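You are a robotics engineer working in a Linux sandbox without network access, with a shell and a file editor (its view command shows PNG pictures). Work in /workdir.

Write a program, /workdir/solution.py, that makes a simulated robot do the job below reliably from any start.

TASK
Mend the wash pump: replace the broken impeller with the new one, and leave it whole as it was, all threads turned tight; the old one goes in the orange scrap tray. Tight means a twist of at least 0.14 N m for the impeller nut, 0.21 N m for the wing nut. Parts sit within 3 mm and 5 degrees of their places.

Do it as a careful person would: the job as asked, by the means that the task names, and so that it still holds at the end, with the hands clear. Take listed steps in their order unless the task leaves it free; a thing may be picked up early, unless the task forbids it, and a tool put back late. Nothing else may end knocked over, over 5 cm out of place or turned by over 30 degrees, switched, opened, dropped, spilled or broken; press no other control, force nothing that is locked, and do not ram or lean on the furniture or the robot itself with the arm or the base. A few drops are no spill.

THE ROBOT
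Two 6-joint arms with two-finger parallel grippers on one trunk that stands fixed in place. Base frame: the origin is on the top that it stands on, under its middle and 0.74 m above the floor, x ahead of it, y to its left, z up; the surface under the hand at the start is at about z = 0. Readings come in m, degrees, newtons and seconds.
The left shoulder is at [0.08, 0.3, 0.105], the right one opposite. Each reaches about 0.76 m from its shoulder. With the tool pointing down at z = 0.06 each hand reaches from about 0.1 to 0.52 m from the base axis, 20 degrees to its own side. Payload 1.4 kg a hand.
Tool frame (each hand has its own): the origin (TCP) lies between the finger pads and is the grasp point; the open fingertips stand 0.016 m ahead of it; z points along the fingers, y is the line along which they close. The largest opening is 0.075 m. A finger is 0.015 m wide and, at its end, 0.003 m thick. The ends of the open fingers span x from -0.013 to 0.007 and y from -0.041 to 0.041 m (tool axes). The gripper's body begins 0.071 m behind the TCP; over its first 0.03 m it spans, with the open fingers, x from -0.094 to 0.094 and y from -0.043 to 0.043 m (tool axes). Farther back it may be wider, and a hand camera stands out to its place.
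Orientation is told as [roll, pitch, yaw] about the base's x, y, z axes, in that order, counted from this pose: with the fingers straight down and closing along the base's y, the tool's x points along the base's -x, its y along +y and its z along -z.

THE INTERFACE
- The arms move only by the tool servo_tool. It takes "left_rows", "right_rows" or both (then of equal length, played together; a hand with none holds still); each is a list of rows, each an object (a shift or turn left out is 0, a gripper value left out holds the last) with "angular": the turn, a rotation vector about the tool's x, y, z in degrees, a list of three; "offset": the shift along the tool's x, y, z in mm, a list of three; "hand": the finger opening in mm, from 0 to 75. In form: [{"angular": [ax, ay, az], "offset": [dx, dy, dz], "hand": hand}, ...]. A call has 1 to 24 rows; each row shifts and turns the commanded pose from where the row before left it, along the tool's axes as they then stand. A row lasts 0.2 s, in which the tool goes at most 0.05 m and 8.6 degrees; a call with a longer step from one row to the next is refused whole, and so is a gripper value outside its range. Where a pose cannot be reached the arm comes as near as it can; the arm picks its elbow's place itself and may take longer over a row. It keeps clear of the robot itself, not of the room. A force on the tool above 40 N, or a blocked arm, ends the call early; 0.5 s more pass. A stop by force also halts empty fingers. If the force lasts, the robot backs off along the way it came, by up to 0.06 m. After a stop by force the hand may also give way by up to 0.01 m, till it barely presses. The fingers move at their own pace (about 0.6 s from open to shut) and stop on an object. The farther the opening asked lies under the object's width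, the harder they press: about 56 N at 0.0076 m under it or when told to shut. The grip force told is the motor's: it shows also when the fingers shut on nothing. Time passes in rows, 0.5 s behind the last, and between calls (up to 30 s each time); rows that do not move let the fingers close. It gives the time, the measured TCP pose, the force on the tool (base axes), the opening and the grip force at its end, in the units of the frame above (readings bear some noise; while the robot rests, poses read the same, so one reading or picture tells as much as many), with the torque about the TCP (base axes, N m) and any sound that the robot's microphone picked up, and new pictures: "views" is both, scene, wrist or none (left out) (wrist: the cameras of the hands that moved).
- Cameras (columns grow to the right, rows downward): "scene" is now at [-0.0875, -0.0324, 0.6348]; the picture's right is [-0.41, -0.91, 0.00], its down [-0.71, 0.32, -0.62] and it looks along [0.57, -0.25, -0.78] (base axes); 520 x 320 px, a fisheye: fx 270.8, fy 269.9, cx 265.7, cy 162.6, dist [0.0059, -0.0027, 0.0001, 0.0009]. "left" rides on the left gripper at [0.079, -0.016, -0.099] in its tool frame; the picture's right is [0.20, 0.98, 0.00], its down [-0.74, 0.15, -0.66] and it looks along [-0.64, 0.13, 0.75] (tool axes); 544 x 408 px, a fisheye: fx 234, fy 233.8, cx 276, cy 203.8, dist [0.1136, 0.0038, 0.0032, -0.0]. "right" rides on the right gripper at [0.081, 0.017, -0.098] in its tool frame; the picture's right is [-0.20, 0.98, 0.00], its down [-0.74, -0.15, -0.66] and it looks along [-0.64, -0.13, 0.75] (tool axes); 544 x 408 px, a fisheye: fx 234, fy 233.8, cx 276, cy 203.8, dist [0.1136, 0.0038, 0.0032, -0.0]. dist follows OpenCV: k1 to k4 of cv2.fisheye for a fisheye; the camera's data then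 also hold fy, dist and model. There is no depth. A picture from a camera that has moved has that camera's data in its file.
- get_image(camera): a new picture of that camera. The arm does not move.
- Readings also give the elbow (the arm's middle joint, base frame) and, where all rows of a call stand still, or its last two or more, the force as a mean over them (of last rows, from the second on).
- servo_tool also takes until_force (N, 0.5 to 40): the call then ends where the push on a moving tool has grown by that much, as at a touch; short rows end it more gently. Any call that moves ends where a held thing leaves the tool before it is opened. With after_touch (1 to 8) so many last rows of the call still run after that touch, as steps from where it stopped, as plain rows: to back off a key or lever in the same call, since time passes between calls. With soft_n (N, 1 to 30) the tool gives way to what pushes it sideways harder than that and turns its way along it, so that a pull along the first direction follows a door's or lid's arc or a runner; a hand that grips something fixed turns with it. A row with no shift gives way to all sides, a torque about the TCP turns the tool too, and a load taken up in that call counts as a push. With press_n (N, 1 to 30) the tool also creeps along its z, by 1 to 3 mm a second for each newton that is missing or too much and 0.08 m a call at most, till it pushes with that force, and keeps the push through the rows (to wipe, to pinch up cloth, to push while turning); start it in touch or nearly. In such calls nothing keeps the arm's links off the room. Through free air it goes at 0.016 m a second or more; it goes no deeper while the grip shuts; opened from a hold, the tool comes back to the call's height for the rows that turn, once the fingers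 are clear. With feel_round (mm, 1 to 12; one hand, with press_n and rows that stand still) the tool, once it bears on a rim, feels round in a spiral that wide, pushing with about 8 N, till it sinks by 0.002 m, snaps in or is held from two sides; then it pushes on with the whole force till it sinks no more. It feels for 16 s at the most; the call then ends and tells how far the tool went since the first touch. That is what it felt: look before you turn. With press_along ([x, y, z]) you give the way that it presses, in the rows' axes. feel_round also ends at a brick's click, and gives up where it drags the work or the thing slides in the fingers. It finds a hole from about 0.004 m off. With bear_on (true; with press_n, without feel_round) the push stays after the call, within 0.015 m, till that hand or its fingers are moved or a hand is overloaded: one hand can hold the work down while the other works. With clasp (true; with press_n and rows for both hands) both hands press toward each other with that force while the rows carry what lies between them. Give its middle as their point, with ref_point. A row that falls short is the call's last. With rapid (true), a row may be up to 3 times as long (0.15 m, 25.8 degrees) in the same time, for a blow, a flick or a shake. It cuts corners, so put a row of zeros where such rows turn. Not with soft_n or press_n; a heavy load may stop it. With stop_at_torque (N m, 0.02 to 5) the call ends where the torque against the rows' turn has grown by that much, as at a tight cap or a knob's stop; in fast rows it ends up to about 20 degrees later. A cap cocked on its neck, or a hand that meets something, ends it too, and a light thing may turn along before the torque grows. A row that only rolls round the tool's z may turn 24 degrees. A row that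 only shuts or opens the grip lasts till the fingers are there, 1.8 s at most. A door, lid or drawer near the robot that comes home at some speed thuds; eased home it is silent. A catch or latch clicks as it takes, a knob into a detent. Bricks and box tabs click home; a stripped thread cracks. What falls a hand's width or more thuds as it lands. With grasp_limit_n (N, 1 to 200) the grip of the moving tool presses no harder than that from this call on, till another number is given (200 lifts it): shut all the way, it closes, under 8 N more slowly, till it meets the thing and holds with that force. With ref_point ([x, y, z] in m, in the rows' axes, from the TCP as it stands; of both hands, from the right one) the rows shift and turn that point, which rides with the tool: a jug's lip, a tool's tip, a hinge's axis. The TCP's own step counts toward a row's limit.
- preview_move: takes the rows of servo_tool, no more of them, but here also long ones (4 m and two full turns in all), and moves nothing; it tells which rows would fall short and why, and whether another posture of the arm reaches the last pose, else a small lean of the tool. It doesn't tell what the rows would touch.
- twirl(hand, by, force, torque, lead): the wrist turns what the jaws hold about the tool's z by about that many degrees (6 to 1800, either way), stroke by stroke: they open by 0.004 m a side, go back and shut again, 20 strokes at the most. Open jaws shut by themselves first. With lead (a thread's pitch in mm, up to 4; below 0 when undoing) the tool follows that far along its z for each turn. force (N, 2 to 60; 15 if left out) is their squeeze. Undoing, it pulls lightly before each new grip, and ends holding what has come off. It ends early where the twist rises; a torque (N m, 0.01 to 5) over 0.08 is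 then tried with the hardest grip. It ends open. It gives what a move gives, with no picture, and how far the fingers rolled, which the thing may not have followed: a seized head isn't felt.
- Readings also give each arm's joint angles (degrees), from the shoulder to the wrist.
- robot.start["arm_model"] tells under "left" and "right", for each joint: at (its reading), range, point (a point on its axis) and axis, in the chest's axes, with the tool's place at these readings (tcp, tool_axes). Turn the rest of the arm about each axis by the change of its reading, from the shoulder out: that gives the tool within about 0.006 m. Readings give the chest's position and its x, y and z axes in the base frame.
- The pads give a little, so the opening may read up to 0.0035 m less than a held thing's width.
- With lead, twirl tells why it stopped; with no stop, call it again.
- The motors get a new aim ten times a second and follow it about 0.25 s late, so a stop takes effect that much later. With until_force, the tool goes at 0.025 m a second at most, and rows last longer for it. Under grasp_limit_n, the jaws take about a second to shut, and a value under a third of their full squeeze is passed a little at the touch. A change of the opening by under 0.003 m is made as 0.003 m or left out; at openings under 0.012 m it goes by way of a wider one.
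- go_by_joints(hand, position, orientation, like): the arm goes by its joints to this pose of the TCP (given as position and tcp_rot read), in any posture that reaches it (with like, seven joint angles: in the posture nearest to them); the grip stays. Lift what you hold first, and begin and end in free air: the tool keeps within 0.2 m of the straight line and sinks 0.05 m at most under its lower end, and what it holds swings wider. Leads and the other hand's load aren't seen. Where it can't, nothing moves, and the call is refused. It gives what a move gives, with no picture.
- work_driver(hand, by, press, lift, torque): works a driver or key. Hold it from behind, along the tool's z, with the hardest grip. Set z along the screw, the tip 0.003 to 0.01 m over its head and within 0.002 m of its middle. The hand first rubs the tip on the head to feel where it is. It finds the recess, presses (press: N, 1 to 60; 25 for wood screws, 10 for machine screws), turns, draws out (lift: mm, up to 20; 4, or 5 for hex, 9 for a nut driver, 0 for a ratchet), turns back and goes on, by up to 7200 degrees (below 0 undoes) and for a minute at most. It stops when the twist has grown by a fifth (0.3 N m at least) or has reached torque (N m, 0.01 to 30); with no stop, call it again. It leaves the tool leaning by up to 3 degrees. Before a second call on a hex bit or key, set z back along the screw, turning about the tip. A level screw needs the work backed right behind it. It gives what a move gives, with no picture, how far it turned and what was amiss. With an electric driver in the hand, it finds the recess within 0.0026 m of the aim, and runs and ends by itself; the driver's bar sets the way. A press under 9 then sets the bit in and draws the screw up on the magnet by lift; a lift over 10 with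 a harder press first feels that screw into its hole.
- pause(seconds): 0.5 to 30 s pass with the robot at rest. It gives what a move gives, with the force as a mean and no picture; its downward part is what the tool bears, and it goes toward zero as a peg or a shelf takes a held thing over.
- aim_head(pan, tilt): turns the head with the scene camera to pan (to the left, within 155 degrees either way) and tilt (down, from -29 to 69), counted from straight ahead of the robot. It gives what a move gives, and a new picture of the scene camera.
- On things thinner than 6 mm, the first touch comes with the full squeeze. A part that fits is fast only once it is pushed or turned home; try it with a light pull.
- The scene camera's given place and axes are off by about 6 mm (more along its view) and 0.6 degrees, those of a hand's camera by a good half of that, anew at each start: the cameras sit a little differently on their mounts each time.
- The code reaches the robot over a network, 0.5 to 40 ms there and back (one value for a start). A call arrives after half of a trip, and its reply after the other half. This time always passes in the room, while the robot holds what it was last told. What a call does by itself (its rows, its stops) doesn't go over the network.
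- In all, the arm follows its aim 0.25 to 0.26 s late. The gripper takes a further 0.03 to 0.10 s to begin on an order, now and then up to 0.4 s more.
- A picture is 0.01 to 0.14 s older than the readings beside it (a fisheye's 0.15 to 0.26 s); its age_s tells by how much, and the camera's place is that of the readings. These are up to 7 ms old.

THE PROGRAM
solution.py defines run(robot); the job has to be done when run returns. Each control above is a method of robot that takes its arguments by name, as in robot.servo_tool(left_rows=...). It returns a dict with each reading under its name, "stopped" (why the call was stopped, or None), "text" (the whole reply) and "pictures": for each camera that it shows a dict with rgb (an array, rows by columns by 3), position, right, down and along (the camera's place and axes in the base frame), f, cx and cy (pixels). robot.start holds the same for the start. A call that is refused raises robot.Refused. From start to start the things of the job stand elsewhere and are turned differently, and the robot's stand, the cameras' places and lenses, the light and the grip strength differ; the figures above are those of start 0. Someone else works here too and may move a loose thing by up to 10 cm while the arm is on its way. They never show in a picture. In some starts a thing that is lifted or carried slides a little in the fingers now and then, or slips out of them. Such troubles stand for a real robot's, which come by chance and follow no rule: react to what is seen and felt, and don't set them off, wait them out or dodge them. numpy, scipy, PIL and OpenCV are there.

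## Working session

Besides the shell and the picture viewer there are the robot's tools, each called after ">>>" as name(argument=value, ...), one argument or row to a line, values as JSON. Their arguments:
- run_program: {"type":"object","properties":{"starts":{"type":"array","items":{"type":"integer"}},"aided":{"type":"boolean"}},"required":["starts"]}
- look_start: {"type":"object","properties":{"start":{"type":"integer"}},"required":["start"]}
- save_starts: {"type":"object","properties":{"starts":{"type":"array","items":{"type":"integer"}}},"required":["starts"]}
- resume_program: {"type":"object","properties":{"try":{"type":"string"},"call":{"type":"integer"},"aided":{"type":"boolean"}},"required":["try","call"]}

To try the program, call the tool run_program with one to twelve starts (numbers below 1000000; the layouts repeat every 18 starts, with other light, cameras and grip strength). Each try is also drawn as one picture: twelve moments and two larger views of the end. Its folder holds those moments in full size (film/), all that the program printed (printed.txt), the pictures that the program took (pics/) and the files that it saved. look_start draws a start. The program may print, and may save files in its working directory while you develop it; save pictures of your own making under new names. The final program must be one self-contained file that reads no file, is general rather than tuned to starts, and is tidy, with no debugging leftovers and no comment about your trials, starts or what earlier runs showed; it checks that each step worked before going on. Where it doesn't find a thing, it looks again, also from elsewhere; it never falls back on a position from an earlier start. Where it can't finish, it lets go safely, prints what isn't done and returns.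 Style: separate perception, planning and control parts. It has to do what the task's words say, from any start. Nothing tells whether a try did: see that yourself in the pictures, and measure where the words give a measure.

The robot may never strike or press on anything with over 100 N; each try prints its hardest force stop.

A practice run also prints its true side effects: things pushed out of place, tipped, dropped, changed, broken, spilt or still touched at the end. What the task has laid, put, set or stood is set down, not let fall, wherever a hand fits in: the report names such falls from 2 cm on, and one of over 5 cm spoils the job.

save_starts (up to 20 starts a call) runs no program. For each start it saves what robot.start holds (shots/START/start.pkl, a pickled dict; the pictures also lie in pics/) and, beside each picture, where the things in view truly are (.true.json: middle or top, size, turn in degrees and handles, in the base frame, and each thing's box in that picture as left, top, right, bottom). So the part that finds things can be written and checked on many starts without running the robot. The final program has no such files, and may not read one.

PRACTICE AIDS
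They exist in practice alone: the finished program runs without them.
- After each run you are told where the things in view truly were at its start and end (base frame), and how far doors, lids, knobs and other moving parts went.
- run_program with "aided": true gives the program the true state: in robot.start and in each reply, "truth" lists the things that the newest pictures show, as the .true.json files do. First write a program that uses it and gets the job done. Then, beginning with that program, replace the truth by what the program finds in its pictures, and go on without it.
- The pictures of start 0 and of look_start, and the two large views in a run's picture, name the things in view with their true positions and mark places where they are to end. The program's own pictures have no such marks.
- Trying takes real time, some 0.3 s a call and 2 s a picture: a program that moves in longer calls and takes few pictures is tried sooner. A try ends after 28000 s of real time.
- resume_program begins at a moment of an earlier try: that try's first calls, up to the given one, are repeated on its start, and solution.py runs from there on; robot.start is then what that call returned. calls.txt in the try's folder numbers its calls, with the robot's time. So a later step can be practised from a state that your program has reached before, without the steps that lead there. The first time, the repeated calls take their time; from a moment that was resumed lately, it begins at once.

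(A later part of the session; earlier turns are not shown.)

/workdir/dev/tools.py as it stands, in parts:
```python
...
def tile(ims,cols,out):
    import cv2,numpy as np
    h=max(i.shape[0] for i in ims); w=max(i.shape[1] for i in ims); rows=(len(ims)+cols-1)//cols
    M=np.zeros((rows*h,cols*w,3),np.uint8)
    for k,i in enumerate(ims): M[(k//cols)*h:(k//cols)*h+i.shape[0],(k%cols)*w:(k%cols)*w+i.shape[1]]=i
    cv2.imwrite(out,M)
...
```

```bash
cd /workdir && cat src/a_geometry.py src/b_shapes.py src/c_parts.py src/d_vision.py
```

```text
from functools import lru_cache

import cv2
import numpy as np
from scipy.optimize import least_squares
from scipy.spatial import ConvexHull
from scipy.spatial.transform import Rotation

# ======================================================================================
# Geometry. Lengths are mm, angles degrees, poses 4 x 4 matrices.
# ======================================================================================

UP = np.array([0.0, 0.0, 1.0])
TOOL_DOWN = np.diag([-1.0, 1.0, -1.0])


def turn(vector):
    return cv2.Rodrigues(np.radians(np.asarray(vector, float)))[0]


def turn_vector(matrix):
    return Rotation.from_matrix(matrix).as_rotvec(degrees=True)


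def squared(matrix):
    """The rotation nearest to a matrix of rounded axes."""
    left, _, right = np.linalg.svd(matrix)
    return left @ right


def pose(position=(0, 0, 0), axes=np.eye(3)):
    result = np.eye(4)
    result[:3, :3], result[:3, 3] = axes, position
    return result


def upright(x, y, z, yaw=0.0):
    return pose((x, y, z), turn((0, 0, yaw)))


def inverse(T):
    return pose(-T[:3, :3].T @ T[:3, 3], T[:3, :3].T)


def carry(T, points):
    return np.asarray(points, float) @ T[:3, :3].T + T[:3, 3]


def nudge(step):
    """The pose that shifts by step[:3] and turns by step[3:]."""
    return pose(step[:3], turn(step[3:6]))


def step_of(T):
    return np.r_[T[:3, 3], turn_vector(T[:3, :3])]


def shifted(T, shift):
    return pose(shift) @ T


def turned(T, vector, about):
    """T turned by a rotation vector about a point, both in the outer frame."""
    axes = turn(vector)
    return pose(about - axes @ about, axes) @ T


def between(A, B, share):
    """The pose so far along the straight way from A to B."""
    swing = turn_vector(A[:3, :3].T @ B[:3, :3])
    return pose(A[:3, 3] + share * (B[:3, 3] - A[:3, 3]), A[:3, :3] @ turn(share * swing))


def gap(A, B):
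    """The distance and the angle between two poses."""
    step = step_of(inverse(A) @ B)
    return np.linalg.norm(step[:3]), np.linalg.norm(step[3:])


def adjoint(T):
    """Maps a small step in the inner frame of T to the same step in its outer frame."""
    result = np.zeros((6, 6))
    result[:3, :3] = result[3:, 3:] = T[:3, :3]
    result[:3, 3:] = np.radians(np.cross(T[:3, 3], T[:3, :3].T).T)
    return result


def spread(sigmas, frame=np.eye(4)):
    """The covariance, in the outer frame, of independent errors in the axes of `frame`."""
    scaled = adjoint(frame) * np.asarray(sigmas, float)
    return scaled @ scaled.T


def heading(vector):
    return np.degrees(np.arctan2(vector[1], vector[0]))


def direction(angle):
    return np.array([np.cos(np.radians(angle)), np.sin(np.radians(angle)), 0.0])


def yaw_of(T):
    return heading(T[:3, 0])


def tilt_of(T):
    return np.degrees(np.arccos(np.clip(T[2, 2], -1, 1)))


def wrap(angle, period=360.0):
    return (angle + period / 2) % period - period / 2


def flat_distance(a, b):
    return np.hypot(a[0] - b[0], a[1] - b[1])


# ======================================================================================
# Perception: shapes. A shape has edges to be looked for and solids that hide edges.
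# ======================================================================================

class Tube:
    """A round solid along the z of `frame`, with or without a bore."""

    def __init__(self, frame, radius, low, high, bore=0.0):
        self.frame, self.radius, self.low, self.high, self.bore = frame, radius, low, high, bore

    def moved(self, T):
        return Tube(T @ self.frame, self.radius, self.low, self.high, self.bore)

    def hides(self, points, eye):
        back = inverse(self.frame)
        start = carry(back, points)
        ray = carry(back, eye) - start
        length = np.linalg.norm(ray, axis=1)
        ray /= length[:, None]
        rise = np.where(np.abs(ray[:, 2]) < 1e-9, 1e-9, ray[:, 2])
        ends = (self.low - start[:, 2]) / rise, (self.high - start[:, 2]) / rise
        near, far = np.maximum(np.minimum(*ends), 0), np.minimum(np.maximum(*ends), length)
        a = (ray[:, :2] ** 2).sum(1) + 1e-12
        b = (start[:, :2] * ray[:, :2]).sum(1)
        c = (start[:, :2] ** 2).sum(1)

        def inside(radius):
            root = np.sqrt(np.maximum(b * b - a * (c - radius ** 2), 0))
            return np.maximum(np.minimum((root - b) / a, far) - np.maximum((-root - b) / a, near), 0)

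        return inside(self.radius - 0.15) - (inside(self.bore + 0.15) if self.bore else 0) > 0.3

    def distance(self, points):
        local = carry(inverse(self.frame), points)
        radial = np.hypot(local[:, 0], local[:, 1])
        out = np.maximum(radial - self.radius, self.bore - radial if self.bore else -np.inf)
        over = np.maximum(local[:, 2] - self.high, self.low - local[:, 2])
        return np.hypot(np.maximum(out, 0), np.maximum(over, 0)) + np.minimum(np.maximum(out, over), 0)


class Block:
    """A convex solid, given by its faces as rows of outward normal and offset."""

    def __init__(self, faces):
        self.faces = faces

    @classmethod
    def around(cls, corners, margin=0.0):
        return cls(np.unique(ConvexHull(corners).equations.round(6), axis=0) - [0, 0, 0, margin])

    def moved(self, T):
        return Block(self.faces @ inverse(T))

    def hides(self, points, eye):
        start = points @ self.faces[:, :3].T + self.faces[:, 3] + 0.15
        rate = (eye - points) @ self.faces[:, :3].T
        rate = np.where(np.abs(rate) < 1e-9, 1e-9, rate)
        cross = -start / rate
        near = np.where(rate < 0, cross, 0).max(1)
        far = np.where(rate > 0, cross, 1).min(1)
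        return (far - near) * np.linalg.norm(eye - points, axis=1) > 0.3

    def distance(self, points):
        return (points @ self.faces[:, :3].T + self.faces[:, 3]).max(1)


def box_corners(xs, ys, zs):
    return np.array([(x, y, z) for x in xs for y in ys for z in zs], float)


class Shape:
    """Edge points carry a sign: +1 if their left side (a ring's inside) is the brighter."""

    def __init__(self):
        self.edges = np.zeros((0, 7))
        self.barrels, self.solids = [], []

    def _append(self, points, tangents, sign):
        tangents = np.broadcast_to(tangents, points.shape)
        self.edges = np.vstack([self.edges, np.c_[points, tangents, np.full(len(points), sign)]])
        return self

    def ring(self, radius, z, count, sign=0, frame=np.eye(4)):
        angles = np.linspace(0, 2 * np.pi, count, endpoint=False)
        cos, sin, flat = np.cos(angles), np.sin(angles), np.zeros(count)
        points = carry(frame, np.c_[radius * cos, radius * sin, flat + z])
        return self._append(points, np.c_[-sin, cos, flat] @ frame[:3, :3].T, sign)

    def line(self, a, b, count, sign=0):
        a, b = np.asarray(a, float), np.asarray(b, float)
        points = a + (b - a) * ((np.arange(count) + 0.5) / count)[:, None]
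        return self._append(points, (b - a) / np.linalg.norm(b - a), sign)

    def outline(self, corners, count, sign=0):
        for a, b in zip(corners, np.roll(corners, -1, axis=0)):
            self.line(a, b, count, sign)
        return self

    def tube(self, radius, low, high, count=0, bore=0.0, frame=np.eye(4)):
        """A round solid; with a count, its two flanks as seen are edges too."""
        self.solids.append(Tube(frame, radius, low, high, bore))
        if count:
            self.barrels.append((self.solids[-1], count))
        return self

    def block(self, corners, margin=0.0):
        self.solids.append(Block.around(corners, margin))
        return self

    def add(self, other, T=np.eye(4), edges=True):
        self.solids += [solid.moved(T) for solid in other.solids]
        if edges:
            self._append(carry(T, other.edges[:, :3]), other.edges[:, 3:6] @ T[:3, :3].T, other.edges[:, 6])
            self.barrels += [(tube.moved(T), count) for tube, count in other.barrels]
        return self

    def edges_from(self, eye):
        rows = [self.edges]
        for tube, count in self.barrels:
            local = carry(inverse(tube.frame), eye)
            swing = np.degrees(np.arccos(min(tube.radius / max(np.hypot(*local[:2]), 1e-6), 1)))
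            heights = tube.low + (tube.high - tube.low) * (np.arange(count) + 0.5) / count
            for side in (-1, 1):
                points = tube.radius * direction(heading(local) + side * swing) + heights[:, None] * UP
                axis = np.tile(tube.frame[:3, 2], (count, 1))
                rows.append(np.c_[carry(tube.frame, points), axis, np.zeros(count)])
        return np.vstack(rows)

    def hides(self, points, eye):
        hidden = np.zeros(len(points), bool)
        for solid in self.solids:
            hidden |= solid.hides(points, eye)
        return hidden

    def distance(self, points):
        return np.min([solid.distance(points) for solid in self.solids] + [np.full(len(points), 1e3)], axis=0)


# ======================================================================================
# Perception: the shapes of the parts, each in a frame under the middle of its foot
# ======================================================================================

BOARD = 8.0           # the parts board's top, above the robot's base
PLATE = 66.0          # the motor plate's top, above the motor's foot
EAR = 36.0            # the top of the housing's ears, above its foot
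STUD_TOP = 113.0
STUDS = [60.0 * direction(angle) for angle in (0, 125, -125)]


def motor_shape():
    shape = Shape().ring(72, PLATE, 90).ring(72, PLATE - 6.3, 60).tube(72, PLATE - 6.3, PLATE)
    shape.block(box_corners((-60, 60), (-60, 60), (0, 3))).block(box_corners((-40, 40), (-55, 55), (0, 60)))
    for stud in STUDS:
        shape.tube(3, PLATE, STUD_TOP, frame=pose(stud))
    return shape


def housing_shape():
    shape = Shape().ring(47.1, 36.4, 72).tube(47.1, 0, 36.4, 5)
    shape.ring(18.8, 60, 48, -1).tube(22, 36.4, 60, bore=18.8)
    spout = pose((0, 0, 18.4), turn((0, -90, 0)))
    shape.tube(13, 47, 74, 8, frame=spout).tube(14, 74, 82, frame=spout).ring(12.3, 82, 20, frame=spout)
    for stud in STUDS:
        shape.tube(8.65, 0, EAR, 5, frame=pose(stud))
    return shape


def wing_nut_shape():
    shape = Shape().ring(7.5, 13.2, 20).ring(3.3, 13.2, 10, -1).tube(7.5, 0, 13.2)
    for side in (-1, 1):
        shape.block([(side * x, y, z) for x, z in ((7, 4), (7, 13), (12, 20), (16, 20), (16, 14)) for y in (-2, 2)])
    return shape


def finger_edges(opening, eye):
    """The edges of the two fingers that a hand camera at `eye` sees against the background."""
    shape = Shape()
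    for side in (-1, 1):
        def at(z, width, x=None):
            return (5.39 + 0.0071 * (16 - z) if x is None else x), side * (opening / 2 + width), z

        if side * eye[1] > 0:
            outer = at(14, 3.02), at(-12.95, 7.32), at(-50, 22.03)
        else:
            outer = at(14, 2.69), at(-12.18, 7.62), at(-44, 21.21)
        shape.line(*outer[:2], 10).line(*outer[1:], 16).line(at(16, 0.8, 4.47), at(16, 1.2, 4.47), 2)
        if side * eye[1] < opening / 2 - 3:
            shape.line(at(4, 0.92, -20.5), at(-31, 0.92, -40.8), 20)
        elif side * eye[1] > opening / 2 + 3:
            shape.line(at(9, 0.92), at(-35, 0.92), 20)
    return shape


def gripper_pieces(opening):
    """The corners of convex pieces that together hold the gripper, in the tool's frame."""
    knuckle = [(6, 0, -12), (6, 7.6, -12), (-31, 0, -12), (-31, 7.6, -12)]
    tip = [(x, width, 16) for x in (5.5, -13) for width in (0, 3)]
    root = [(7, 0, -66), (7, 25, -66), (7, 24, -50), (-75, 0, -60), (-75, 24, -60)]
    pieces = [np.array([(x, side * (opening / 2 + width), z) for x, width, z in knuckle + end], float)
              for side in (-1, 1) for end in (tip, root)]
    return pieces + [box_corners((-94, 8), (-52, 52), (-58, -150)), box_corners((8, 98), (-38, 38), (-82, -135))]


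def gripper_screen(opening, margin=1.5):
    shape = Shape()
    for piece in gripper_pieces(opening)[:-1]:
        shape.block(piece, margin)
    return shape


# ======================================================================================
# Perception: pictures, and fitting shapes to them
# ======================================================================================

class View:
    """A fisheye picture. `place` is the camera's pose; it starts as the robot gives it."""

    def __init__(self, picture):
        axes = squared(np.array([picture[key] for key in ('right', 'down', 'along')], float).T)
        self.given = pose(np.array(picture['position']) * 1000, axes)
        self.place = self.given
        self.focal = np.array([picture['f'], picture.get('fy', picture['f'])])
        self.centre = np.array([picture['cx'], picture['cy']])
        self.warp = np.r_[np.array(picture.get('dist', np.zeros(4)))[::-1], 1.0]
        self.rgb = np.asarray(picture['rgb'])[..., :3]
        self.smooth = cv2.GaussianBlur(self.rgb.astype(np.float32), (0, 0), 0.7)
        self.size = np.array(self.rgb.shape[1::-1])
        self._strength = None

    def project(self, points):
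        """Pixels of points in the camera's frame."""
        radial = np.hypot(points[..., 0], points[..., 1]) + 1e-12
        angle = np.arctan2(radial, points[..., 2])
        scale = angle * np.polyval(self.warp, angle ** 2) / radial
        return points[..., :2] * scale[..., None] * self.focal + self.centre

    def pixels(self, points):
        return self.project(carry(inverse(self.place), points))

    def rays(self, pixels):
        """Unit rays through pixels, in the camera's frame."""
        offset = (np.asarray(pixels, float) - self.centre) / self.focal
        radial = np.linalg.norm(offset, axis=-1) + 1e-12
        angles = np.linspace(0, 1.7, 600)
        angle = np.interp(radial, angles * np.polyval(self.warp, angles ** 2), angles)
        return np.concatenate([offset * (np.sin(angle) / radial)[..., None], np.cos(angle)[..., None]], -1)

    def at_height(self, pixels, z):
        rays = self.rays(pixels) @ self.place[:3, :3].T
        reach = (z - self.place[2, 3]) / np.minimum(rays[..., 2], -1e-6)
        return self.place[:3, 3] + rays * reach[..., None]

    def shows(self, pixels, margin=5):
        inside = ((pixels > margin) & (pixels < self.size - 1 - margin)).all(-1)
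        return inside & (np.linalg.norm(pixels - self.centre, axis=-1) < 0.515 * self.size[0])

    def colours(self, pixels):
        pixels = np.asarray(pixels, np.float32)
        grid = pixels.reshape(len(pixels), -1, 2)
        values = cv2.remap(self.smooth, grid[..., 0], grid[..., 1], cv2.INTER_LINEAR,
                           borderMode=cv2.BORDER_REPLICATE)
        return values.reshape(pixels.shape[:-1] + (3,))

    def strength(self):
        """For each of eight normal directions, a map of how clear an edge is near each pixel."""
        if self._strength is None:
            level = cv2.GaussianBlur(self.smooth.mean(2), (0, 0), 2)[..., None] + 15
            across = cv2.Sobel(self.smooth, cv2.CV_32F, 1, 0, scale=0.125) / level
            down = cv2.Sobel(self.smooth, cv2.CV_32F, 0, 1, scale=0.125) / level
            total = np.sqrt((across ** 2 + down ** 2).sum(2)) + 1e-6
            maps = []
            for angle in np.arange(8) * np.pi / 8:
                part = np.sqrt(((across * np.cos(angle) + down * np.sin(angle)) ** 2).sum(2))
                clear = (part / total) ** 6 * total ** 2 / (total ** 2 + 0.08 ** 2)
                maps.append(cv2.GaussianBlur(clear.astype(np.float32), (0, 0), 1.2))
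            self._strength = np.array(maps)
        return self._strength


class Fit:
    """A shape's pose in the camera's frame, with the share of its visible edges that were found."""

    def __init__(self, T, support, count, information):
        self.T, self.support, self.count, self.information = T, support, count, information


class Fitter:
    """Lays a shape's edges on a picture's. Poses are in the camera's frame."""

    NOISE = 0.6
    FAINTEST = 0.035

    def __init__(self, view, shape, guess, covariance, screen=None):
        self.view, self.shape, self.guess, self.screen = view, shape, guess, screen or Shape()
        self.covariance = covariance
        self.prior = np.linalg.inv(covariance)

    def visible(self, T):
        eye = inverse(T)[:3, 3]
        edges = self.shape.edges_from(eye)
        edges = edges[self.view.shows(self.view.project(carry(T, edges[:, :3])))]
        edges = edges[~self.screen.hides(carry(T, edges[:, :3]), np.zeros(3))]
        return edges[~self.shape.hides(edges[:, :3], eye)]

    def lay(self, edges, T):
        """The edges' pixels and normals."""
        pixels = self.view.project(carry(T, edges[:, :3]))
        along = self.view.project(carry(T, edges[:, :3] + 0.2 * edges[:, 3:6])) - pixels
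        along /= np.linalg.norm(along, axis=1)[:, None] + 1e-12
        return pixels, np.c_[along[:, 1], -along[:, 0]]

    def rates(self, edges, T):
        """How each edge's pixel moves with each of the six parts of a step."""
        pixels = self.view.project(carry(T, edges[:, :3]))
        moved = np.array([carry(T @ nudge(step), edges[:, :3]) for step in 0.01 * np.eye(6)])
        return (self.view.project(moved) - pixels).transpose(1, 2, 0) / 0.01

    def search(self, pixels, normals, signs, reach):
        """How far along each normal the clearest edge lies, and whether there is one."""
        steps = np.arange(-reach - 1.5, reach + 1.51, 0.5)
        along = normals[:, ::-1] * [-1, 1]
        line = pixels[:, None] + steps[None, :, None] * normals[:, None]
        profile = sum(self.view.colours(line + side * along[:, None]) for side in (-1.2, 0, 1.2)) / 3
        slope = profile[:, 4:] - profile[:, :-4]
        slope = slope / (2 * profile.mean((1, 2))[:, None, None] + 30)
        size = np.linalg.norm(slope, axis=2)
        size = np.where(slope.sum(2) * signs[:, None] < 0, 0, size)
        steps = steps[2:-2][1:-1]
        before, here, after = size[:, :-2], size[:, 1:-1], size[:, 2:]
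        peaks = np.where((here >= before) & (here >= after), here, 0)
        best = np.argmax(np.sqrt(peaks) * np.exp(-0.5 * (steps / reach) ** 2), axis=1)
        a, b, c, peak = (values[np.arange(len(pixels)), best] for values in (before, here, after, peaks))
        offset = steps[best] + 0.25 * np.clip((a - c) / (a - 2 * b + c - 1e-9), -1, 1)
        return offset, np.where(peak > self.FAINTEST, peak / (peak + 0.05), 0)

    def refine(self, T, reaches=(4, 3, 2, 1.5, 1.5)):
        support, edges, information = 0.0, [], np.zeros((6, 6))
        for number, reach in enumerate(reaches):
            if number % 2 == 0:
                edges = self.visible(T)
            if len(edges) < 8:
                return Fit(T, 0.0, 0, information)
            pixels, normals = self.lay(edges, T)
            offset, clear = self.search(pixels, normals, edges[:, 6], reach)
            slope = np.einsum('nij,ni->nj', self.rates(edges, T), normals)
            astray = step_of(inverse(self.guess) @ T)
            step = np.zeros(6)
            for width in (reach, reach / 2, reach / 3.5, reach / 3.5):
                weight = clear / (1 + ((offset - slope @ step) / width) ** 2) ** 2 / self.NOISE ** 2
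                information = slope.T @ (slope * weight[:, None])
                step = np.linalg.solve(information + self.prior, slope.T @ (weight * offset) - self.prior @ astray)
            T = T @ nudge(step)
            support = np.mean((clear > 0) * np.exp(-0.5 * ((offset - slope @ step) / 0.6) ** 2))
        return Fit(T, support, len(edges), information)

    def starts(self, number):
        """Poses that put the shape where the picture has edges like its own."""
        edges = self.visible(self.guess)
        if len(edges) < 8:
            return []
        pixels, normals = self.lay(edges, self.guess)
        rates = self.rates(edges, self.guess)
        mean_rate = rates.mean(0)
        wander = mean_rate @ self.covariance @ mean_rate.T + np.eye(2)
        reach = np.minimum(3 * np.sqrt(np.diag(wander)) + 2, 90).astype(int)
        maps = np.pad(self.view.strength(), ((0, 0), (91, 91), (91, 91)))
        bins = np.round(np.arctan2(normals[:, 1], normals[:, 0]) * 8 / np.pi).astype(int) % 8
        score = np.zeros(2 * reach[::-1] + 1, np.float32)
        for (u, v), index in zip(np.round(pixels).astype(int) + 91 - reach, bins):
            score += maps[index, v:v + score.shape[0], u:u + score.shape[1]]
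        rows, columns = np.nonzero(score >= cv2.dilate(score, np.ones((5, 5))))
        order = np.argsort(-score[rows, columns])[:number]
        gain = self.covariance @ mean_rate.T @ np.linalg.inv(wander)
        return [self.guess @ nudge(gain @ (np.array([columns[i], rows[i]]) - reach)) for i in order]

    def merit(self, fit):
        astray = step_of(inverse(self.guess) @ fit.T)
        return fit.support - 0.004 * astray @ self.prior @ astray

    def best(self, number=3):
        fits = [self.refine(self.guess, (3, 2, 1.5, 1.5))]
        fits += [self.refine(T, (6, 5, 4, 3, 2, 1.5, 1.5)) for T in self.starts(number)]
        return max(fits, key=self.merit)
```

```bash
cd /workdir && cat src/e_belief.py src/f_planning.py dev/tools.py dev/crop.py dev/fake.py
```

```text
# ======================================================================================
# Perception: one Kalman filter over the arms' errors and the places of all things
# ======================================================================================

class Belief:
    """The joint covariance of the small errors of all frames."""

    def __init__(self):
        self.covariance = np.zeros((0, 0))
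        self.members = []

    def enrol(self, member, size):
        start = len(self.covariance)
        self.covariance = np.pad(self.covariance, (0, size))
        self.members.append(member)
        return slice(start, start + size)

    def reset(self, slot, sigmas):
        self.covariance[slot, :] = self.covariance[:, slot] = 0
        self.loosen(slot, sigmas)

    def loosen(self, slot, sigmas):
        self.covariance[slot, slot] += np.diag(np.square(np.asarray(sigmas, float)))

    def relation(self, frame, observer):
        """A frame's pose in the observer's frame, and how that changes with the errors."""
        T, rates = frame.locate()
        origin, origin_rates = observer.locate()
        return inverse(origin) @ T, adjoint(inverse(T)) @ (rates - origin_rates)

    def expect(self, frame, observer, noise):
        T, rates = self.relation(frame, observer)
        return T, rates @ self.covariance @ rates.T + np.diag(np.square(noise))

    def absorb(self, frame, observer, noise, fit):
        """Takes in a fit that was made with `expect` as its prior."""
        T, rates = self.relation(frame, observer)
        link = self.covariance @ rates.T
        prior = rates @ link + np.diag(np.square(noise))
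        gain = link @ np.linalg.inv(prior)
        target = fit.T
        change = np.zeros(len(link))
        for _ in range(2):
            step = gain @ (step_of(inverse(T) @ target) + rates @ change) - change
            change += step
            for member in self.members:
                member.correct(step[member.slot])
            T = self.relation(frame, observer)[0]
        shrink = np.linalg.solve(np.eye(6) + fit.information @ prior, fit.information)
        self.covariance -= link @ shrink @ link.T
        self.covariance = (self.covariance + self.covariance.T) / 2


class Frame:
    """A pose within a parent frame, or within the base frame if there is no parent."""

    def __init__(self, belief, parent=None, T=np.eye(4), sigmas=np.zeros(6)):
        self.belief, self.slot = belief, belief.enrol(self, 6)
        self.put(parent, T, sigmas)

    def put(self, parent, T, sigmas):
        self.parent, self.T = parent, T
        self.belief.reset(self.slot, sigmas)

    def loosen(self, sigmas):
        self.belief.loosen(self.slot, sigmas)

    def hand_over(self, parent, sigmas):
        """From now on the frame rides with another parent; it stays where it is."""
        T, rates = self.belief.relation(self, parent or Origin(self.belief))
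        change = np.eye(rates.shape[1])
        change[self.slot] = rates
        self.belief.covariance = change @ self.belief.covariance @ change.T
        self.parent, self.T = parent, T
        self.loosen(sigmas)

    def correct(self, step):
        self.T = self.T @ nudge(step)

    def locate(self):
        origin, rates = (self.parent or Origin(self.belief)).locate()
        T = origin @ self.T
        rates[:, self.slot] += adjoint(T)
        return T, rates

    @property
    def place(self):
        return self.parent.place @ self.T if self.parent else self.T

    @property
    def position(self):
        return self.place[:3, 3]


class Origin:
    def __init__(self, belief):
        self.size = len(belief.covariance)

    def locate(self):
        return np.eye(4), np.zeros((6, self.size))


class Chain:
    """An arm's kinematics, from the model that the robot gives."""

    def __init__(self, model, chest):
        self.joints = [i for i, axis in enumerate(model['axis']) if np.linalg.norm(axis) > 0.5]
        self.rest, self.limits, axes, points = (
            np.array(model[key], float)[self.joints] for key in ('at', 'range', 'axis', 'point'))
        self.axes = axes / np.linalg.norm(axes, axis=1)[:, None] @ chest[:3, :3].T
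        self.points = carry(chest, points * 1000)
        self.tool = chest @ pose(np.array(model['tcp']) * 1000, squared(np.array(model['tool_axes']).T))

    def forward(self, angles):
        """The tool's pose, and its step in the base frame for one degree of each joint."""
        axes, origin, rates = np.eye(3), np.zeros(3), np.empty((6, 6))
        for number, (axis, point, angle) in enumerate(zip(self.axes, self.points, angles - self.rest)):
            rates[:3, number], rates[3:, number] = origin + axes @ point, axes @ axis
            axes = axes @ turn(axis * angle)
            origin = rates[:3, number] - axes @ point
        rates[:3] = np.radians(np.cross(rates[:3].T, rates[3:].T).T)
        return pose(origin, axes) @ self.tool, rates

    def bearing(self, point):
        return heading(point - self.points[0])

    def seed(self, T):
        """Joint angles that face the pose, with the elbow up."""
        wrist = carry(T @ inverse(self.tool), self.points[-1])
        bearing = self.bearing(wrist) - self.bearing(self.points[-1])
        roll = wrap(heading((T @ inverse(self.tool))[:3, 0]) - bearing)
        return self.rest + np.array([bearing * self.axes[0, 2], 0, 0, 0, 0, roll * self.axes[-1, 2]])

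    def solve(self, T, angles=None):
        angles = self.seed(T) if angles is None else np.array(angles)
        for _ in range(25):
            now, rates = self.forward(angles)
            miss = step_of(inverse(now) @ T)
            if np.abs(miss).max() < 0.005:
                return angles
            step = np.linalg.solve(adjoint(inverse(now)) @ rates + 1e-7 * np.eye(6), miss)
            angles = angles + step * min(1, 25 / np.abs(step).max())
        return None

    def slack(self, angles):
        """How far the joints are from their nearest limit."""
        if angles is None:
            return -90.0
        return min((angles - self.limits[:, 0]).min(), (self.limits[:, 1] - angles).min())


class ToolFrame:
    """Where the tool truly is: each joint is off its reading by a fixed offset and by some play."""

    OFFSET = np.array([1.0, 1.2, 1.5, 2.5, 2.5, 2.5])
    PLAY = np.array([0.10, 0.10, 0.12, 0.20, 0.20, 0.20])
    PLAY_SPAN = 12.0

    def __init__(self, belief, chain):
        self.belief, self.chain, self.slot = belief, chain, belief.enrol(self, 12)
        belief.reset(self.slot, np.r_[self.OFFSET, self.PLAY])
        self.errors = np.zeros(12)
        self.angles = chain.rest

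    @property
    def bias(self):
        return self.errors[:6] + self.errors[6:]

    def read(self, T):
        """Takes the tool's pose as read; the play fades as the joints move."""
        angles = self.chain.solve(T, self.angles)
        if angles is None or self.chain.slack(angles) < -3:
            angles = self.chain.solve(T)
        moved = np.abs(angles - self.angles)
        kept = np.exp(-np.hypot(moved, 0.3 * moved.max()) / self.PLAY_SPAN)
        play = slice(self.slot.start + 6, self.slot.stop)
        self.belief.covariance[play, :] *= kept[:, None]
        self.belief.covariance[:, play] *= kept
        self.belief.loosen(play, self.PLAY * np.sqrt(1 - kept ** 2))
        self.errors[6:] *= kept
        self.angles = angles

    def correct(self, step):
        self.errors += step

    def locate(self):
        T, joint_rates = self.chain.forward(self.angles + self.bias)
        rates = np.zeros((6, len(self.belief.covariance)))
        rates[:, self.slot] = np.tile(joint_rates, 2)
        return T, rates

    @property
    def place(self):
        return self.chain.forward(self.angles + self.bias)[0]

    def angles_for(self, T, near=None):
        """The joint readings at which the tool is truly at T, or None."""
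        angles = self.chain.solve(T, None if near is None else near + self.bias)
        return None if angles is None else angles - self.bias

    def slack(self, T):
        return self.chain.slack(self.angles_for(T))


# ======================================================================================
# Planning: poses that the arm reaches, and ways that keep the gripper clear
# ======================================================================================

def down(position, yaw):
    """The tool pointing straight down, with its camera looking towards `yaw`."""
    return pose(position, turn((0, 0, yaw)) @ TOOL_DOWN)


def tool_yaw(T):
    return heading(T[:3, 1]) - 90


def pitched(T, angle, about):
    """T turned about the line along which the fingers close."""
    return turned(T, -angle * T[:3, 1], about)


def leaned_to_reach(tool, T, slack=3.0):
    """T with the fingers leaning away from the arm's base as far as the wrist needs it."""
    axis = direction(tool.chain.bearing(T[:3, 3]) - 90)
    for lean in range(0, 55, 3):
        candidate = turned(T, lean * axis, T[:3, 3])
        if tool.slack(candidate) >= slack:
            return candidate
    return None


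def pitched_to_reach(tool, T, about, slack=1.0):
    """T pitched about a gripped point as far as the wrist needs it."""
    outward = np.sign(np.cos(np.radians(tool_yaw(T) - tool.chain.bearing(about))))
    for pitch in range(13):
        candidate = pitched(T, outward * pitch, about)
        if tool.slack(candidate) >= slack:
            return candidate
    return T


def skin(corners, spacing=7.0):
    """Points all over the convex hull of some corners."""
    points = []
    for triangle in corners[ConvexHull(corners).simplices]:
        count = int(np.linalg.norm(triangle - np.roll(triangle, 1, 0), axis=1).max() / spacing) + 1
        shares = np.array([(a, b, count - a - b) for a in range(count + 1) for b in range(count + 1 - a)])
        points.append(shares @ triangle / count)
    points = np.vstack([corners] + points)
    return points[np.unique(np.round(points / (0.6 * spacing)), axis=0, return_index=True)[1]]


@lru_cache(maxsize=None)
def gripper_points(opening):
    spacings = (4, 8, 4, 8, 14, 14)
    return np.vstack([skin(piece, spacing) for piece, spacing in zip(gripper_pieces(opening), spacings)])


def clearance(points, T, obstacles):
    return obstacles.distance(carry(T, points)).min()


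def route(tool, start, goal, points, obstacles, margin=14.0):
    """Joint angles from pose to pose, over as low an arch as keeps the points clear, or None."""
    first, last = tool.angles_for(start, tool.angles), tool.angles_for(goal)
    if tool.chain.slack(last) < 0:
        return None
    ends = min(clearance(points, start, obstacles), clearance(points, goal, obstacles))
    needed = min(margin, 0.65 * ends, ends - 1)

    def above(T, height):
        if T[2, 3] > height - 5:
            return []
        T = leaned_to_reach(tool, shifted(T, (0, 0, height - T[2, 3])))
        return [None if T is None else tool.angles_for(T)]

    def is_clear(a, b):
        count = int(np.abs(b - a).max() / 3) + 2
        poses = (tool.chain.forward(a + (b - a) * share + tool.bias)[0] for share in np.linspace(0, 1, count))
        return all(clearance(points, T, obstacles) >= needed for T in poses)

    for height in (0, 60, 100, 140, 170, 200, 230, 260):
        waypoints = above(start, height) + above(goal, height) + [last]
        if all(angles is not None for angles in waypoints) and all(map(is_clear, [first] + waypoints, waypoints)):
            return waypoints
    return None


import os,sys,pickle,glob,json
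def load_src(names=None):
    code=''.join(open(f).read() for f in sorted(glob.glob('/workdir/src/*.py')) if names is None or os.path.basename(f)[0] in names)
    return code
def draw(view,pts,S=2,col=(0,0,255),im=None,gamma=0.75):
    import cv2,numpy as np
    if im is None: im=cv2.resize((255*(view.rgb[...,::-1]/255)**gamma).astype(np.uint8),None,fx=S,fy=S,interpolation=cv2.INTER_CUBIC)
    for u in view.project(pts):
        if np.abs(u).max()<2000: cv2.circle(im,tuple(int(a) for a in np.round(((u+.5)*S-.5)*16)),12,col,-1,cv2.LINE_AA,4)
    return im
def tile(ims,cols,out):
    import cv2,numpy as np
    h=max(i.shape[0] for i in ims); w=max(i.shape[1] for i in ims); rows=(len(ims)+cols-1)//cols
    M=np.zeros((rows*h,cols*w,3),np.uint8)
    for k,i in enumerate(ims): M[(k//cols)*h:(k//cols)*h+i.shape[0],(k%cols)*w:(k%cols)*w+i.shape[1]]=i
    cv2.imwrite(out,M)
def bundle(G,build,dims,free,items,reaches=(4,3,2,1.5,1.5),verbose=True):
    """items: list of dict(view,T,cov,screen,[arg]); refines dims[free] and poses"""
    import numpy as np
    nudge,carry,inverse,step_of=G['nudge'],G['carry'],G['inverse'],G['step_of']
    d0=dict(dims)
    for it in items: it.setdefault('T0',it['T'])
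    for reach in reaches:
        H=np.eye(len(free))*0.02; g=np.array([d0[k]-dims[k] for k in free])*0.02; sup=[]
        cache={}
        def shapes(arg):
            if repr(arg) not in cache:
                a=() if arg is None else (arg,)
                cache[repr(arg)]=[build(dims,*a)]+[build({**dims,k:dims[k]+0.01},*a) for k in free]
            return cache[repr(arg)]
        for it in items:
            sh=shapes(it.get('arg')); v=it['view']
            F=G['Fitter'](v,sh[0],it['T0'],it['cov'],it.get('screen')); fit=F.refine(it['T'],(reach,reach)); it['T']=T=fit.T; it['fit']=fit; it['F']=F; sup.append(fit.support)
            eye=inverse(T)[:3,3]; E=sh[0].edges_from(eye)
            ok=v.shows(v.project(carry(T,E[:,:3])))&~F.screen.hides(carry(T,E[:,:3]),np.zeros(3))&~sh[0].hides(E[:,:3],eye)
            if ok.sum()<8: continue
            px,n=F.lay(E[ok],T); off,cl=F.search(px,n,E[ok][:,6],reach); w=cl/(1+(off/(reach/2.5))**2)**2/.36
            A=np.einsum('nij,ni->nj',F.rates(E[ok],T),n)
            B=np.array([((v.project(carry(T,s.edges_from(eye)[ok][:,:3]))-px)*n).sum(1)/0.01 for s in sh[1:]]).T
            AA=A.T@(A*w[:,None])+F.prior; AB=A.T@(B*w[:,None]); a=A.T@(w*off)-F.prior@step_of(inverse(it['T0'])@T)
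            H+=B.T@(B*w[:,None])-AB.T@np.linalg.solve(AA,AB); g+=B.T@(w*off)-AB.T@np.linalg.solve(AA,a)
        s=np.linalg.solve(H,g)
        for k,x in zip(free,s): dims[k]+=float(np.clip(x,-3,3))
        if verbose: print(round(np.mean(sup),3),{k:round(dims[k],2) for k in free})
    if verbose: print('sd',dict(zip(free,np.sqrt(np.diag(np.linalg.inv(H))).round(2).tolist())))
    return dims

def offline(run,files,upto=10**6,quiet=True,patch=None):
    """replays a try through sources + dev files; returns the globals"""
    import io,contextlib
    G={}; exec(load_src()+''.join(open('/workdir/'+f).read() for f in files),G); G['REPLAY']=(run,upto); G['OFFLINE']=True
    if patch: patch(G)
    class Stub:
        class Refused(Exception): pass
    try:
        with contextlib.redirect_stdout(io.StringIO() if quiet else sys.stdout): G['run'](Stub())
    except AttributeError as e:
        if 'Stub' not in str(e): raise
    return G
"""crop.py try out cols scale half  'python filter on e'  [x y z]: crops around a base point (or the fingers)"""
import pickle,cv2,numpy as np,sys
sys.path.insert(0,'/workdir/dev')
from tools import *
exec(load_src('abcd'))
run,out,cols,S,half,flt=sys.argv[1:7]; S=float(S); half=int(half)
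L=pickle.load(open(f'/workdir/runs/{run}/log.pkl','rb')); ims=[]
for e in L:
    for cam,p in e['r'].get('pictures',{}).items():
        n=e['n']; tag=e['tag']
        if not eval(flt): continue
        v=View(p); c=v.pixels(np.array([float(a) for a in sys.argv[7:10]])) if len(sys.argv)>7 else np.array([280,175.])
        c=np.clip(np.round(c).astype(int),half,v.size-half)
        im=p['rgb'][c[1]-half:c[1]+half,c[0]-half:c[0]+half,::-1]; im=cv2.resize((255*(im/255)**.7).astype(np.uint8),None,fx=S,fy=S,interpolation=cv2.INTER_CUBIC)
        cv2.putText(im,f'{n}{cam[0]}',(5,20),0,.7,(0,255,255),2); ims.append(im)
print(len(ims)); tile(ims,int(cols),out)
"""A kinematic stand-in for the robot, to catch slips of the pen before a real try."""
import pickle,json,sys,numpy as np
G={}; exec(open('/workdir/solution.py').read(),G)
globals().update({k:v for k,v in G.items() if not k.startswith('__')})
class Fake:
    class Refused(Exception): pass
    def __init__(s,n):
        s.start=pickle.load(open(f'/workdir/shots/{n}/start.pkl','rb')); s.start['truth']=json.load(open(f'/workdir/shots/{n}/pics/000_scene.true.json'))['things']
        s.r={k:v for k,v in s.start.items() if k!='pictures'}; s.T={}; s.M={}; s.t=0
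        for h in ('left','right'):
            s.T[h]=pose(np.array(s.r[h+'_position'])*1000,Rotation.from_euler('xyz',s.r[h+'_tcp_rot'],degrees=True).as_matrix()@TOOL_DOWN); s.M[h]=inverse(s.T[h])@View(s.start['pictures'][h]).given
    def reply(s):
        for h,T in s.T.items(): s.r[h+'_position']=T[:3,3]/1000; s.r[h+'_tcp_rot']=Rotation.from_matrix(T[:3,:3]@TOOL_DOWN).as_euler('xyz',degrees=True)
        s.r['t']=s.t; s.r['text']=''; return dict(s.r)
    def servo_tool(s,**kw):
        for h in s.T:
            rows=kw.get(h+'_rows',[]); assert len(rows)<=24; k=3 if kw.get('rapid') else 1
            for r in rows:
                o,a=r.get('offset',[0,0,0]),r.get('angular',[0,0,0]); assert np.linalg.norm(o)<=50*k and np.linalg.norm(a)<=8.6*k,r
                s.T[h]=s.T[h]@nudge(np.r_[o,a]); s.t+=.2
                if 'hand' in r: assert 0<=r['hand']<=75; s.r[h+'_opening']=max(r['hand'],13)/1000; s.t+=.3
        s.t+=.5; return s.reply()
    def get_image(s,camera):
        p=dict(s.start['pictures'][camera]); p['rgb']=np.full_like(p['rgb'],90)
        if camera in s.T:
            C=s.T[camera]@s.M[camera]; p.update(position=C[:3,3]/1000,right=C[:3,0],down=C[:3,1],along=C[:3,2])
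        return dict(s.reply(),pictures={camera:p})
import os; os.chdir('/tmp'); F=Fake(int(sys.argv[1])); G['OFFLINE']=True
if G.get('REPLAY'):
    r=[e for e in pickle.load(open(f"/workdir/runs/{G['REPLAY'][0]}/log.pkl",'rb'))[:G['REPLAY'][1]+1] if 'left_position' in e['r']][-1]['r']
    for h in F.T: F.T[h]=pose(np.array(r[h+'_position'])*1000,Rotation.from_euler('xyz',r[h+'_tcp_rot'],degrees=True).as_matrix()@TOOL_DOWN); F.r[h+'_opening']=r[h+'_opening']
G['run'](F)
```

```bash
cd /workdir && sed -n '/live from here/,$p' runs/008_start5/printed.txt | cut -c1-260 | grep -v "^\[{" | head -90; python3 dev/crop.py 008_start5 v/a.png 3 3 100 "tag=='open'" 260 50 90
```

```text
=========== live from here
lean 6
   route 1 0.09
   see sup 0.81 n 282 d[ 0.29 -1.23 -0.11 -0.12 -0.03 -0.02] sd[1.44 1.5  0.77 0.26 0.25 0.27]
   see sup 0.78 n 260 d[ 0.5  -0.67  0.13 -0.1  -0.07 -0.  ] sd[1.   1.1  0.59 0.21 0.2  0.26]
#242 [467.8 w27] at collar l p[261.15  46.37 114.2 ] yaw -51.6 lag[-0.02 -0.09  1.56][ 0.12 -0.18 -0.03] F[ 0.91 -0.53  0.84] T[ 0.01 -0.01 -0.03] open 58.0 gf 0.1 q[51. 16. 88. 72. 91. -4.]
#243 [470.1 w30] grip l p[261.04  46.04 113.68] yaw -51.6 lag[0.08 0.21 2.06][ 0.06  0.26 -0.06] F[ 0.12 -0.14  0.04] T[ 0.   -0.01 -0.04] open 33.5 gf 25.8 q[51. 16. 88. 71. 91. -4.]
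#245 [471.2 w34] lift 5 l p[261.34  44.89 116.88] yaw -51.5 lag[-0.46  0.71  2.06][-0.01  0.25 -0.13] F[-1.22  2.08 -1.71] T[-0.02 -0.02  0.  ] open 33.5 gf 25.5 q[51. 16. 87. 72. 92. -4.]
guide ring c[260.  49.  94.] yaw -90.0 tilt 0 z[ 77. 111.] wash pump motor c[260.  50.  65.] yaw -90.0 tilt 0 z[  8. 121.]
   see sup 0.71 n 120 d[-0.58 -0.29  0.54  0.14  0.09 -0.02] sd[0.65 0.68 0.49 0.35 0.35 0.41]
#247 [473.2 w39] lift 25 l p[261.3   44.63 136.14] yaw -51.5 lag[-0.36  0.81  2.87][ 0.07  0.33 -0.14] F[-1.72  1.75 -1.47] T[-0.02 -0.01  0.  ] open 33.5 gf 25.3 q[51. 16. 83. 76. 92. -4.]
guide ring c[260.  48. 114.] yaw -90.0 tilt 0 z[ 97. 131.] wash pump motor c[260.  50.  65.] yaw -90.0 tilt 0 z[  8. 121.]
   see sup 0.71 n 120 d[-0.09 -0.02  0.21  0.01  0.03 -0.  ] sd[0.27 0.26 0.27 0.25 0.27 0.41]
#249 [475.9 w46] lift 56 l p[261.85  44.93 167.87] yaw -51.5 lag[-0.94  0.49  2.17][ 0.11  0.36 -0.14] F[-1.92  1.79 -1.87] T[-0.03  0.    0.02] open 33.5 gf 25.4 q[51. 17. 74. 84. 91. -4.]
guide ring c[259.  48. 146.] yaw -90.0 tilt 0 z[128. 163.] wash pump motor c[260.  50.  65.] yaw -90.0 tilt 0 z[  8. 121.]
   see sup 0.59 n 120 d[-0.09 -0.   -0.01 -0.    0.   -0.  ] sd[0.23 0.22 0.23 0.22 0.23 0.41]
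   route 2 0.14
#252 [479.3 w54] hover l p[187.99 250.02  73.68] yaw -49.8 lag[ 1.5   0.22 -1.72][-0.91  0.51 -0.48] F[13.68 -8.44 21.65] T[2.14 3.4  0.23] open 33.5 gf 25.2 q[ 26. -26. 135.  67.  90. -27.]
   ! 253 left hand out of reach, approached as far as the arm can: row 1 (row 1: the arm would meet the robot's body; short by 0.014 m and 0.0 degrees)
   ! 253 stops so far: 1, the hardest at 55 N
   ! 253 stopped in row 2 (left hand): the force on the tool passed its limit at 55 N (the readings are from after the stop); the commanded pose is now the measured one
   ! stopped 253 stopped in row 2 (left hand): the force on the tool passed its limit at 55 N (the readings are from after the stop); the commanded pose is now the measured one
#253 [480.1 w55] near l p[190.55 252.56  74.01] yaw -49.9 lag[0. 0. 0.][0. 0. 0.] F[ 5.8 -4.2  9.5] T[0.88 1.36 0.11] open 33.5 gf 25.3 q[ 26. -26. 135.  67.  91. -27.]
   ! 254 stops so far: 1, the hardest at 55 N
   ! 254 stopped in row 3 (left hand): the force on the tool changed by as much as was asked; the commanded pose now lies on the row's line, as far along as the tool got
   ! stopped 254 stopped in row 3 (left hand): the force on the tool changed by as much as was asked; the commanded pose now lies on the row's line, as far along as the tool got
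#254 [481.1 w57] down -1.5 l p[191.07 253.87  73.58] yaw -50.0 lag[0. 0. 0.][0. 0. 0.] F[0.  0.9 1. ] T[ 0.05  0.36 -0.13] open 33.5 gf 25.5 q[ 26. -26. 135.  67.  91. -27.]
guide ring c[187. 258.  55.] yaw -88.0 tilt 3 z[36. 75.] believed [192.47 254.63  34.61]
   ! 255 stops so far: 1, the hardest at 55 N
   ! 257 stops so far: 1, the hardest at 55 N
#257 [483.4 w62] released l p[191.2  253.87  73.6 ] yaw -49.9 lag[-0.1 -0.   0. ][ 0.14 -0.02 -0.09] F[-0.12  0.04 -0.03] T[ 0.    0.   -0.01] open 57.6 gf 0.0 q[ 26. -26. 135.  67.  91. -27.]
   ! 259 stops so far: 1, the hardest at 55 N
guide ring c[187. 258.  25.] yaw -88.0 tilt 0 z[ 8. 42.] believed [192.58 254.54   8.  ]
   route 1 0.08
   ! 261 stops so far: 1, the hardest at 55 N
   see sup 0.79 n 172 d[ 0.26 -0.98 -0.17 -0.11 -0.02 -0.01] sd[1.47 1.52 0.77 0.26 0.25 0.27]
   route 1 0.09
   ! 263 stops so far: 1, the hardest at 55 N
   see sup 0.76 n 156 d[-1.03 -0.42  1.1  -0.12  0.04 -0.03] sd[1.29 1.44 0.76 0.26 0.24 0.27]
   route 1 0.16
   ! 265 stops so far: 1, the hardest at 55 N
   see sup 0.80 n 158 d[ 0.8   0.98 -0.12  0.12 -0.08  0.05] sd[1.44 1.39 0.78 0.26 0.26 0.27]
   route 3 0.18
   ! 267 stops so far: 1, the hardest at 55 N
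   see sup 0.69 n 159 d[-1.17 -1.01 -0.29 -0.12  0.17 -0.07] sd[1.28 1.32 0.73 0.24 0.24 0.27]
   route 2 0.52
   ! 269 stops so far: 1, the hardest at 55 N
   see sup 0.77 n 152 d[-0.79  0.19  0.33  0.06  0.03 -0.05] sd[1.28 1.53 0.84 0.27 0.25 0.27]
   route 3 0.36
   ! 271 stops so far: 1, the hardest at 55 N
   ! 272 stops so far: 1, the hardest at 55 N
   ! 273 stops so far: 1, the hardest at 55 N
   see sup 0.85 n 152 d[-0.04  2.   -1.65  0.35  0.09  0.06] sd[1.5  1.35 0.85 0.26 0.27 0.27]
   route 1 0.14
   ! 275 stops so far: 1, the hardest at 55 N
   route 1 0.1
   ! 276 right hand out of reach, approached as far as the arm can: row 16 (row 16: the arm would meet the robot's body; short by 0.009 m and 1.0 degrees)
   ! 276 stops so far: 2, the hardest at 55 N
   ! 276 stopped in row 16 (right hand): the force on the tool passed its limit at 46 N (the readings are from after the stop); the commanded pose is now the measured one
   ! stopped 276 stopped in row 16 (right hand): the force on the tool passed its limit at 46 N (the readings are from after the stop); the commanded pose is now the measured one
   ! 277 stops so far: 2, the hardest at 55 N
   route 1 0.07
   ! 279 stops so far: 2, the hardest at 55 N
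   route 1 0.09
   ! 281 stops so far: 2, the hardest at 55 N
   route 1 0.08
   ! 283 stops so far: 2, the hardest at 55 N
6
```

View /workdir/v/a.png

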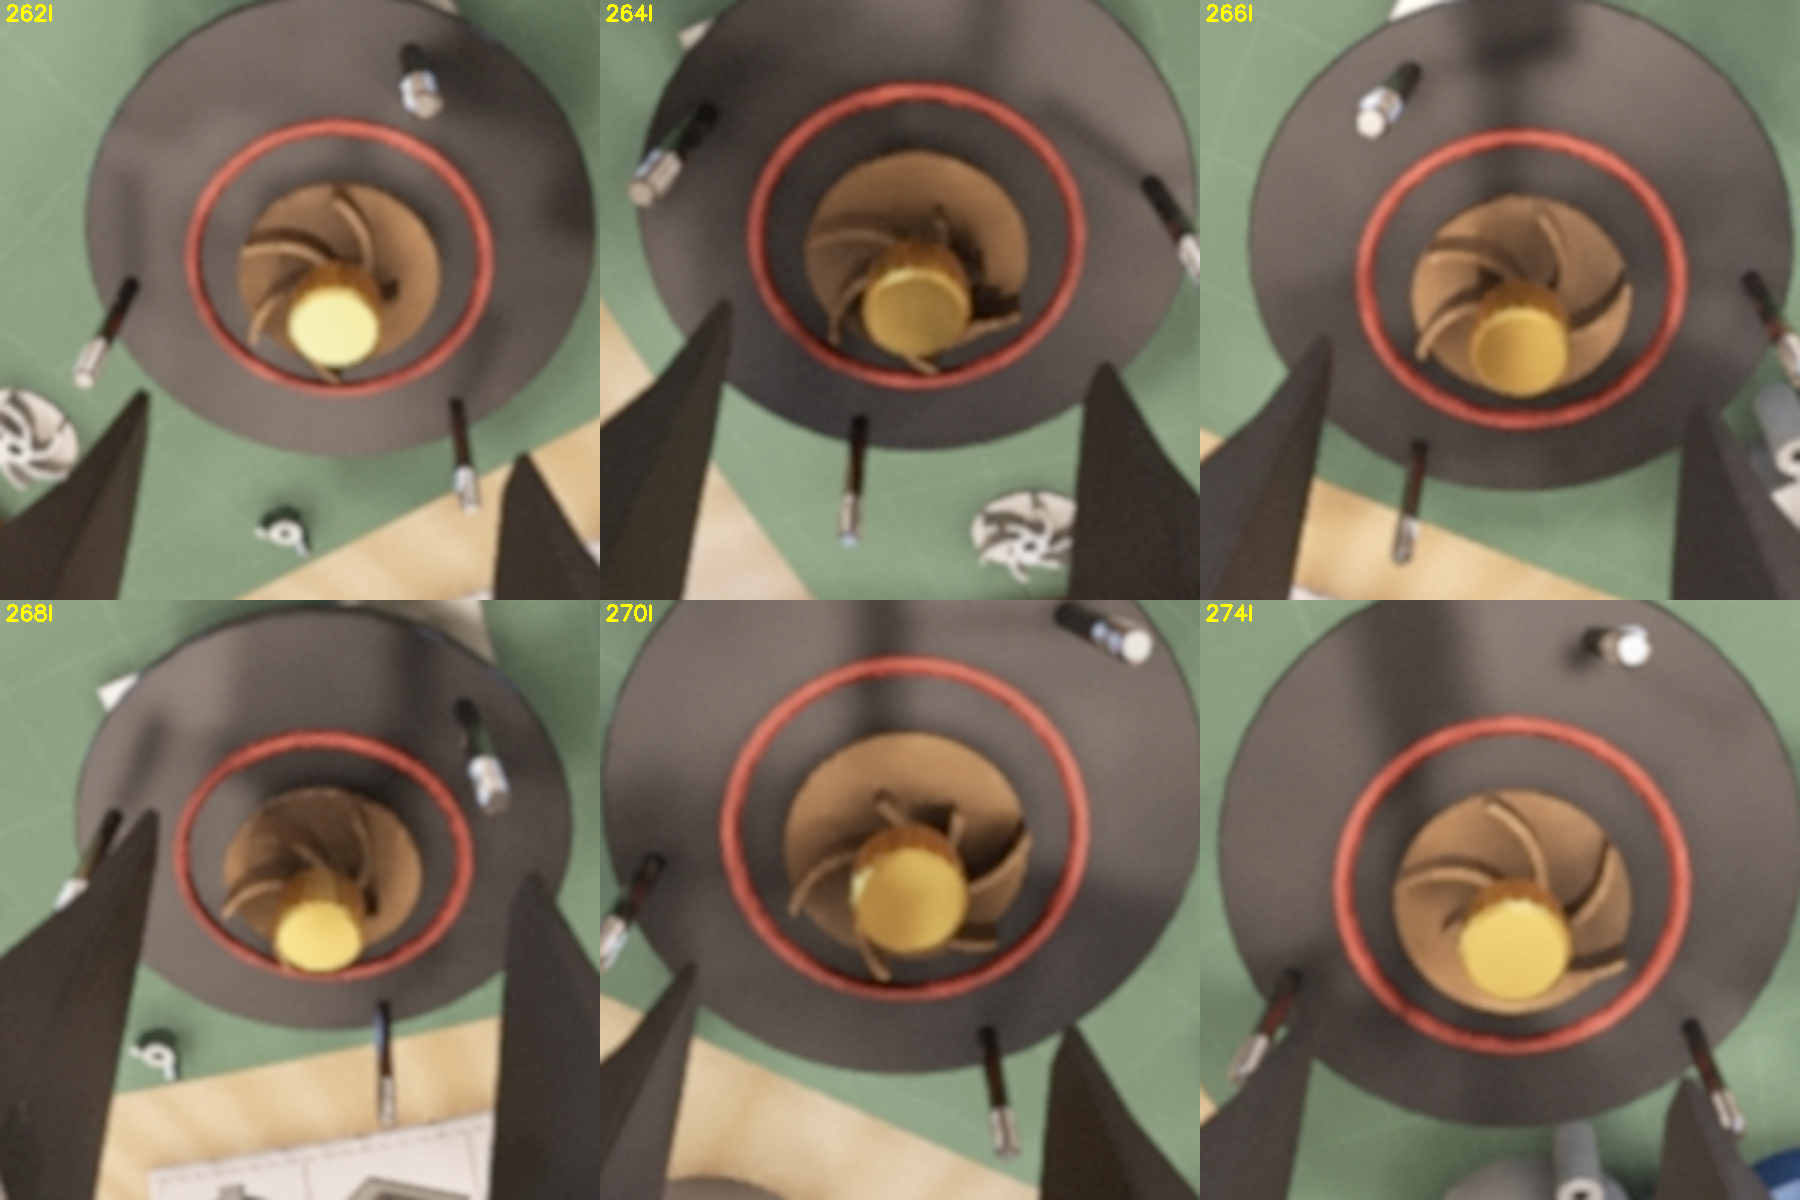

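```bash
cd /workdir && python3 - <<'E'
import pickle,cv2,numpy as np,sys
sys.path.insert(0,'dev')
from tools import *
L=pickle.load(open('runs/008_start5/log.pkl','rb')); ims=[]
for e in L:
    if e['tag']=='label':
        for c,p in e['r'].get('pictures',{}).items():
            ims.append(cv2.resize((255*(p['rgb'][...,::-1]/255)**.7).astype(np.uint8),None,fx=1.5,fy=1.5,interpolation=cv2.INTER_CUBIC))
tile(ims,2,'v/a.png')
E
ls runs/ v/ start0/pics
```

```text
runs/:
002_start0
003_start0
003_start1
003_start5
004_start1
005_start1
006_start1
007_start0
007_start1
007_start5
008_start5

start0/pics:
000_left.json
000_left.png
000_right.json
000_right.png
000_scene.json
000_scene.png

v/:
a.png
b.png
c.png
m.png
m2.png
```

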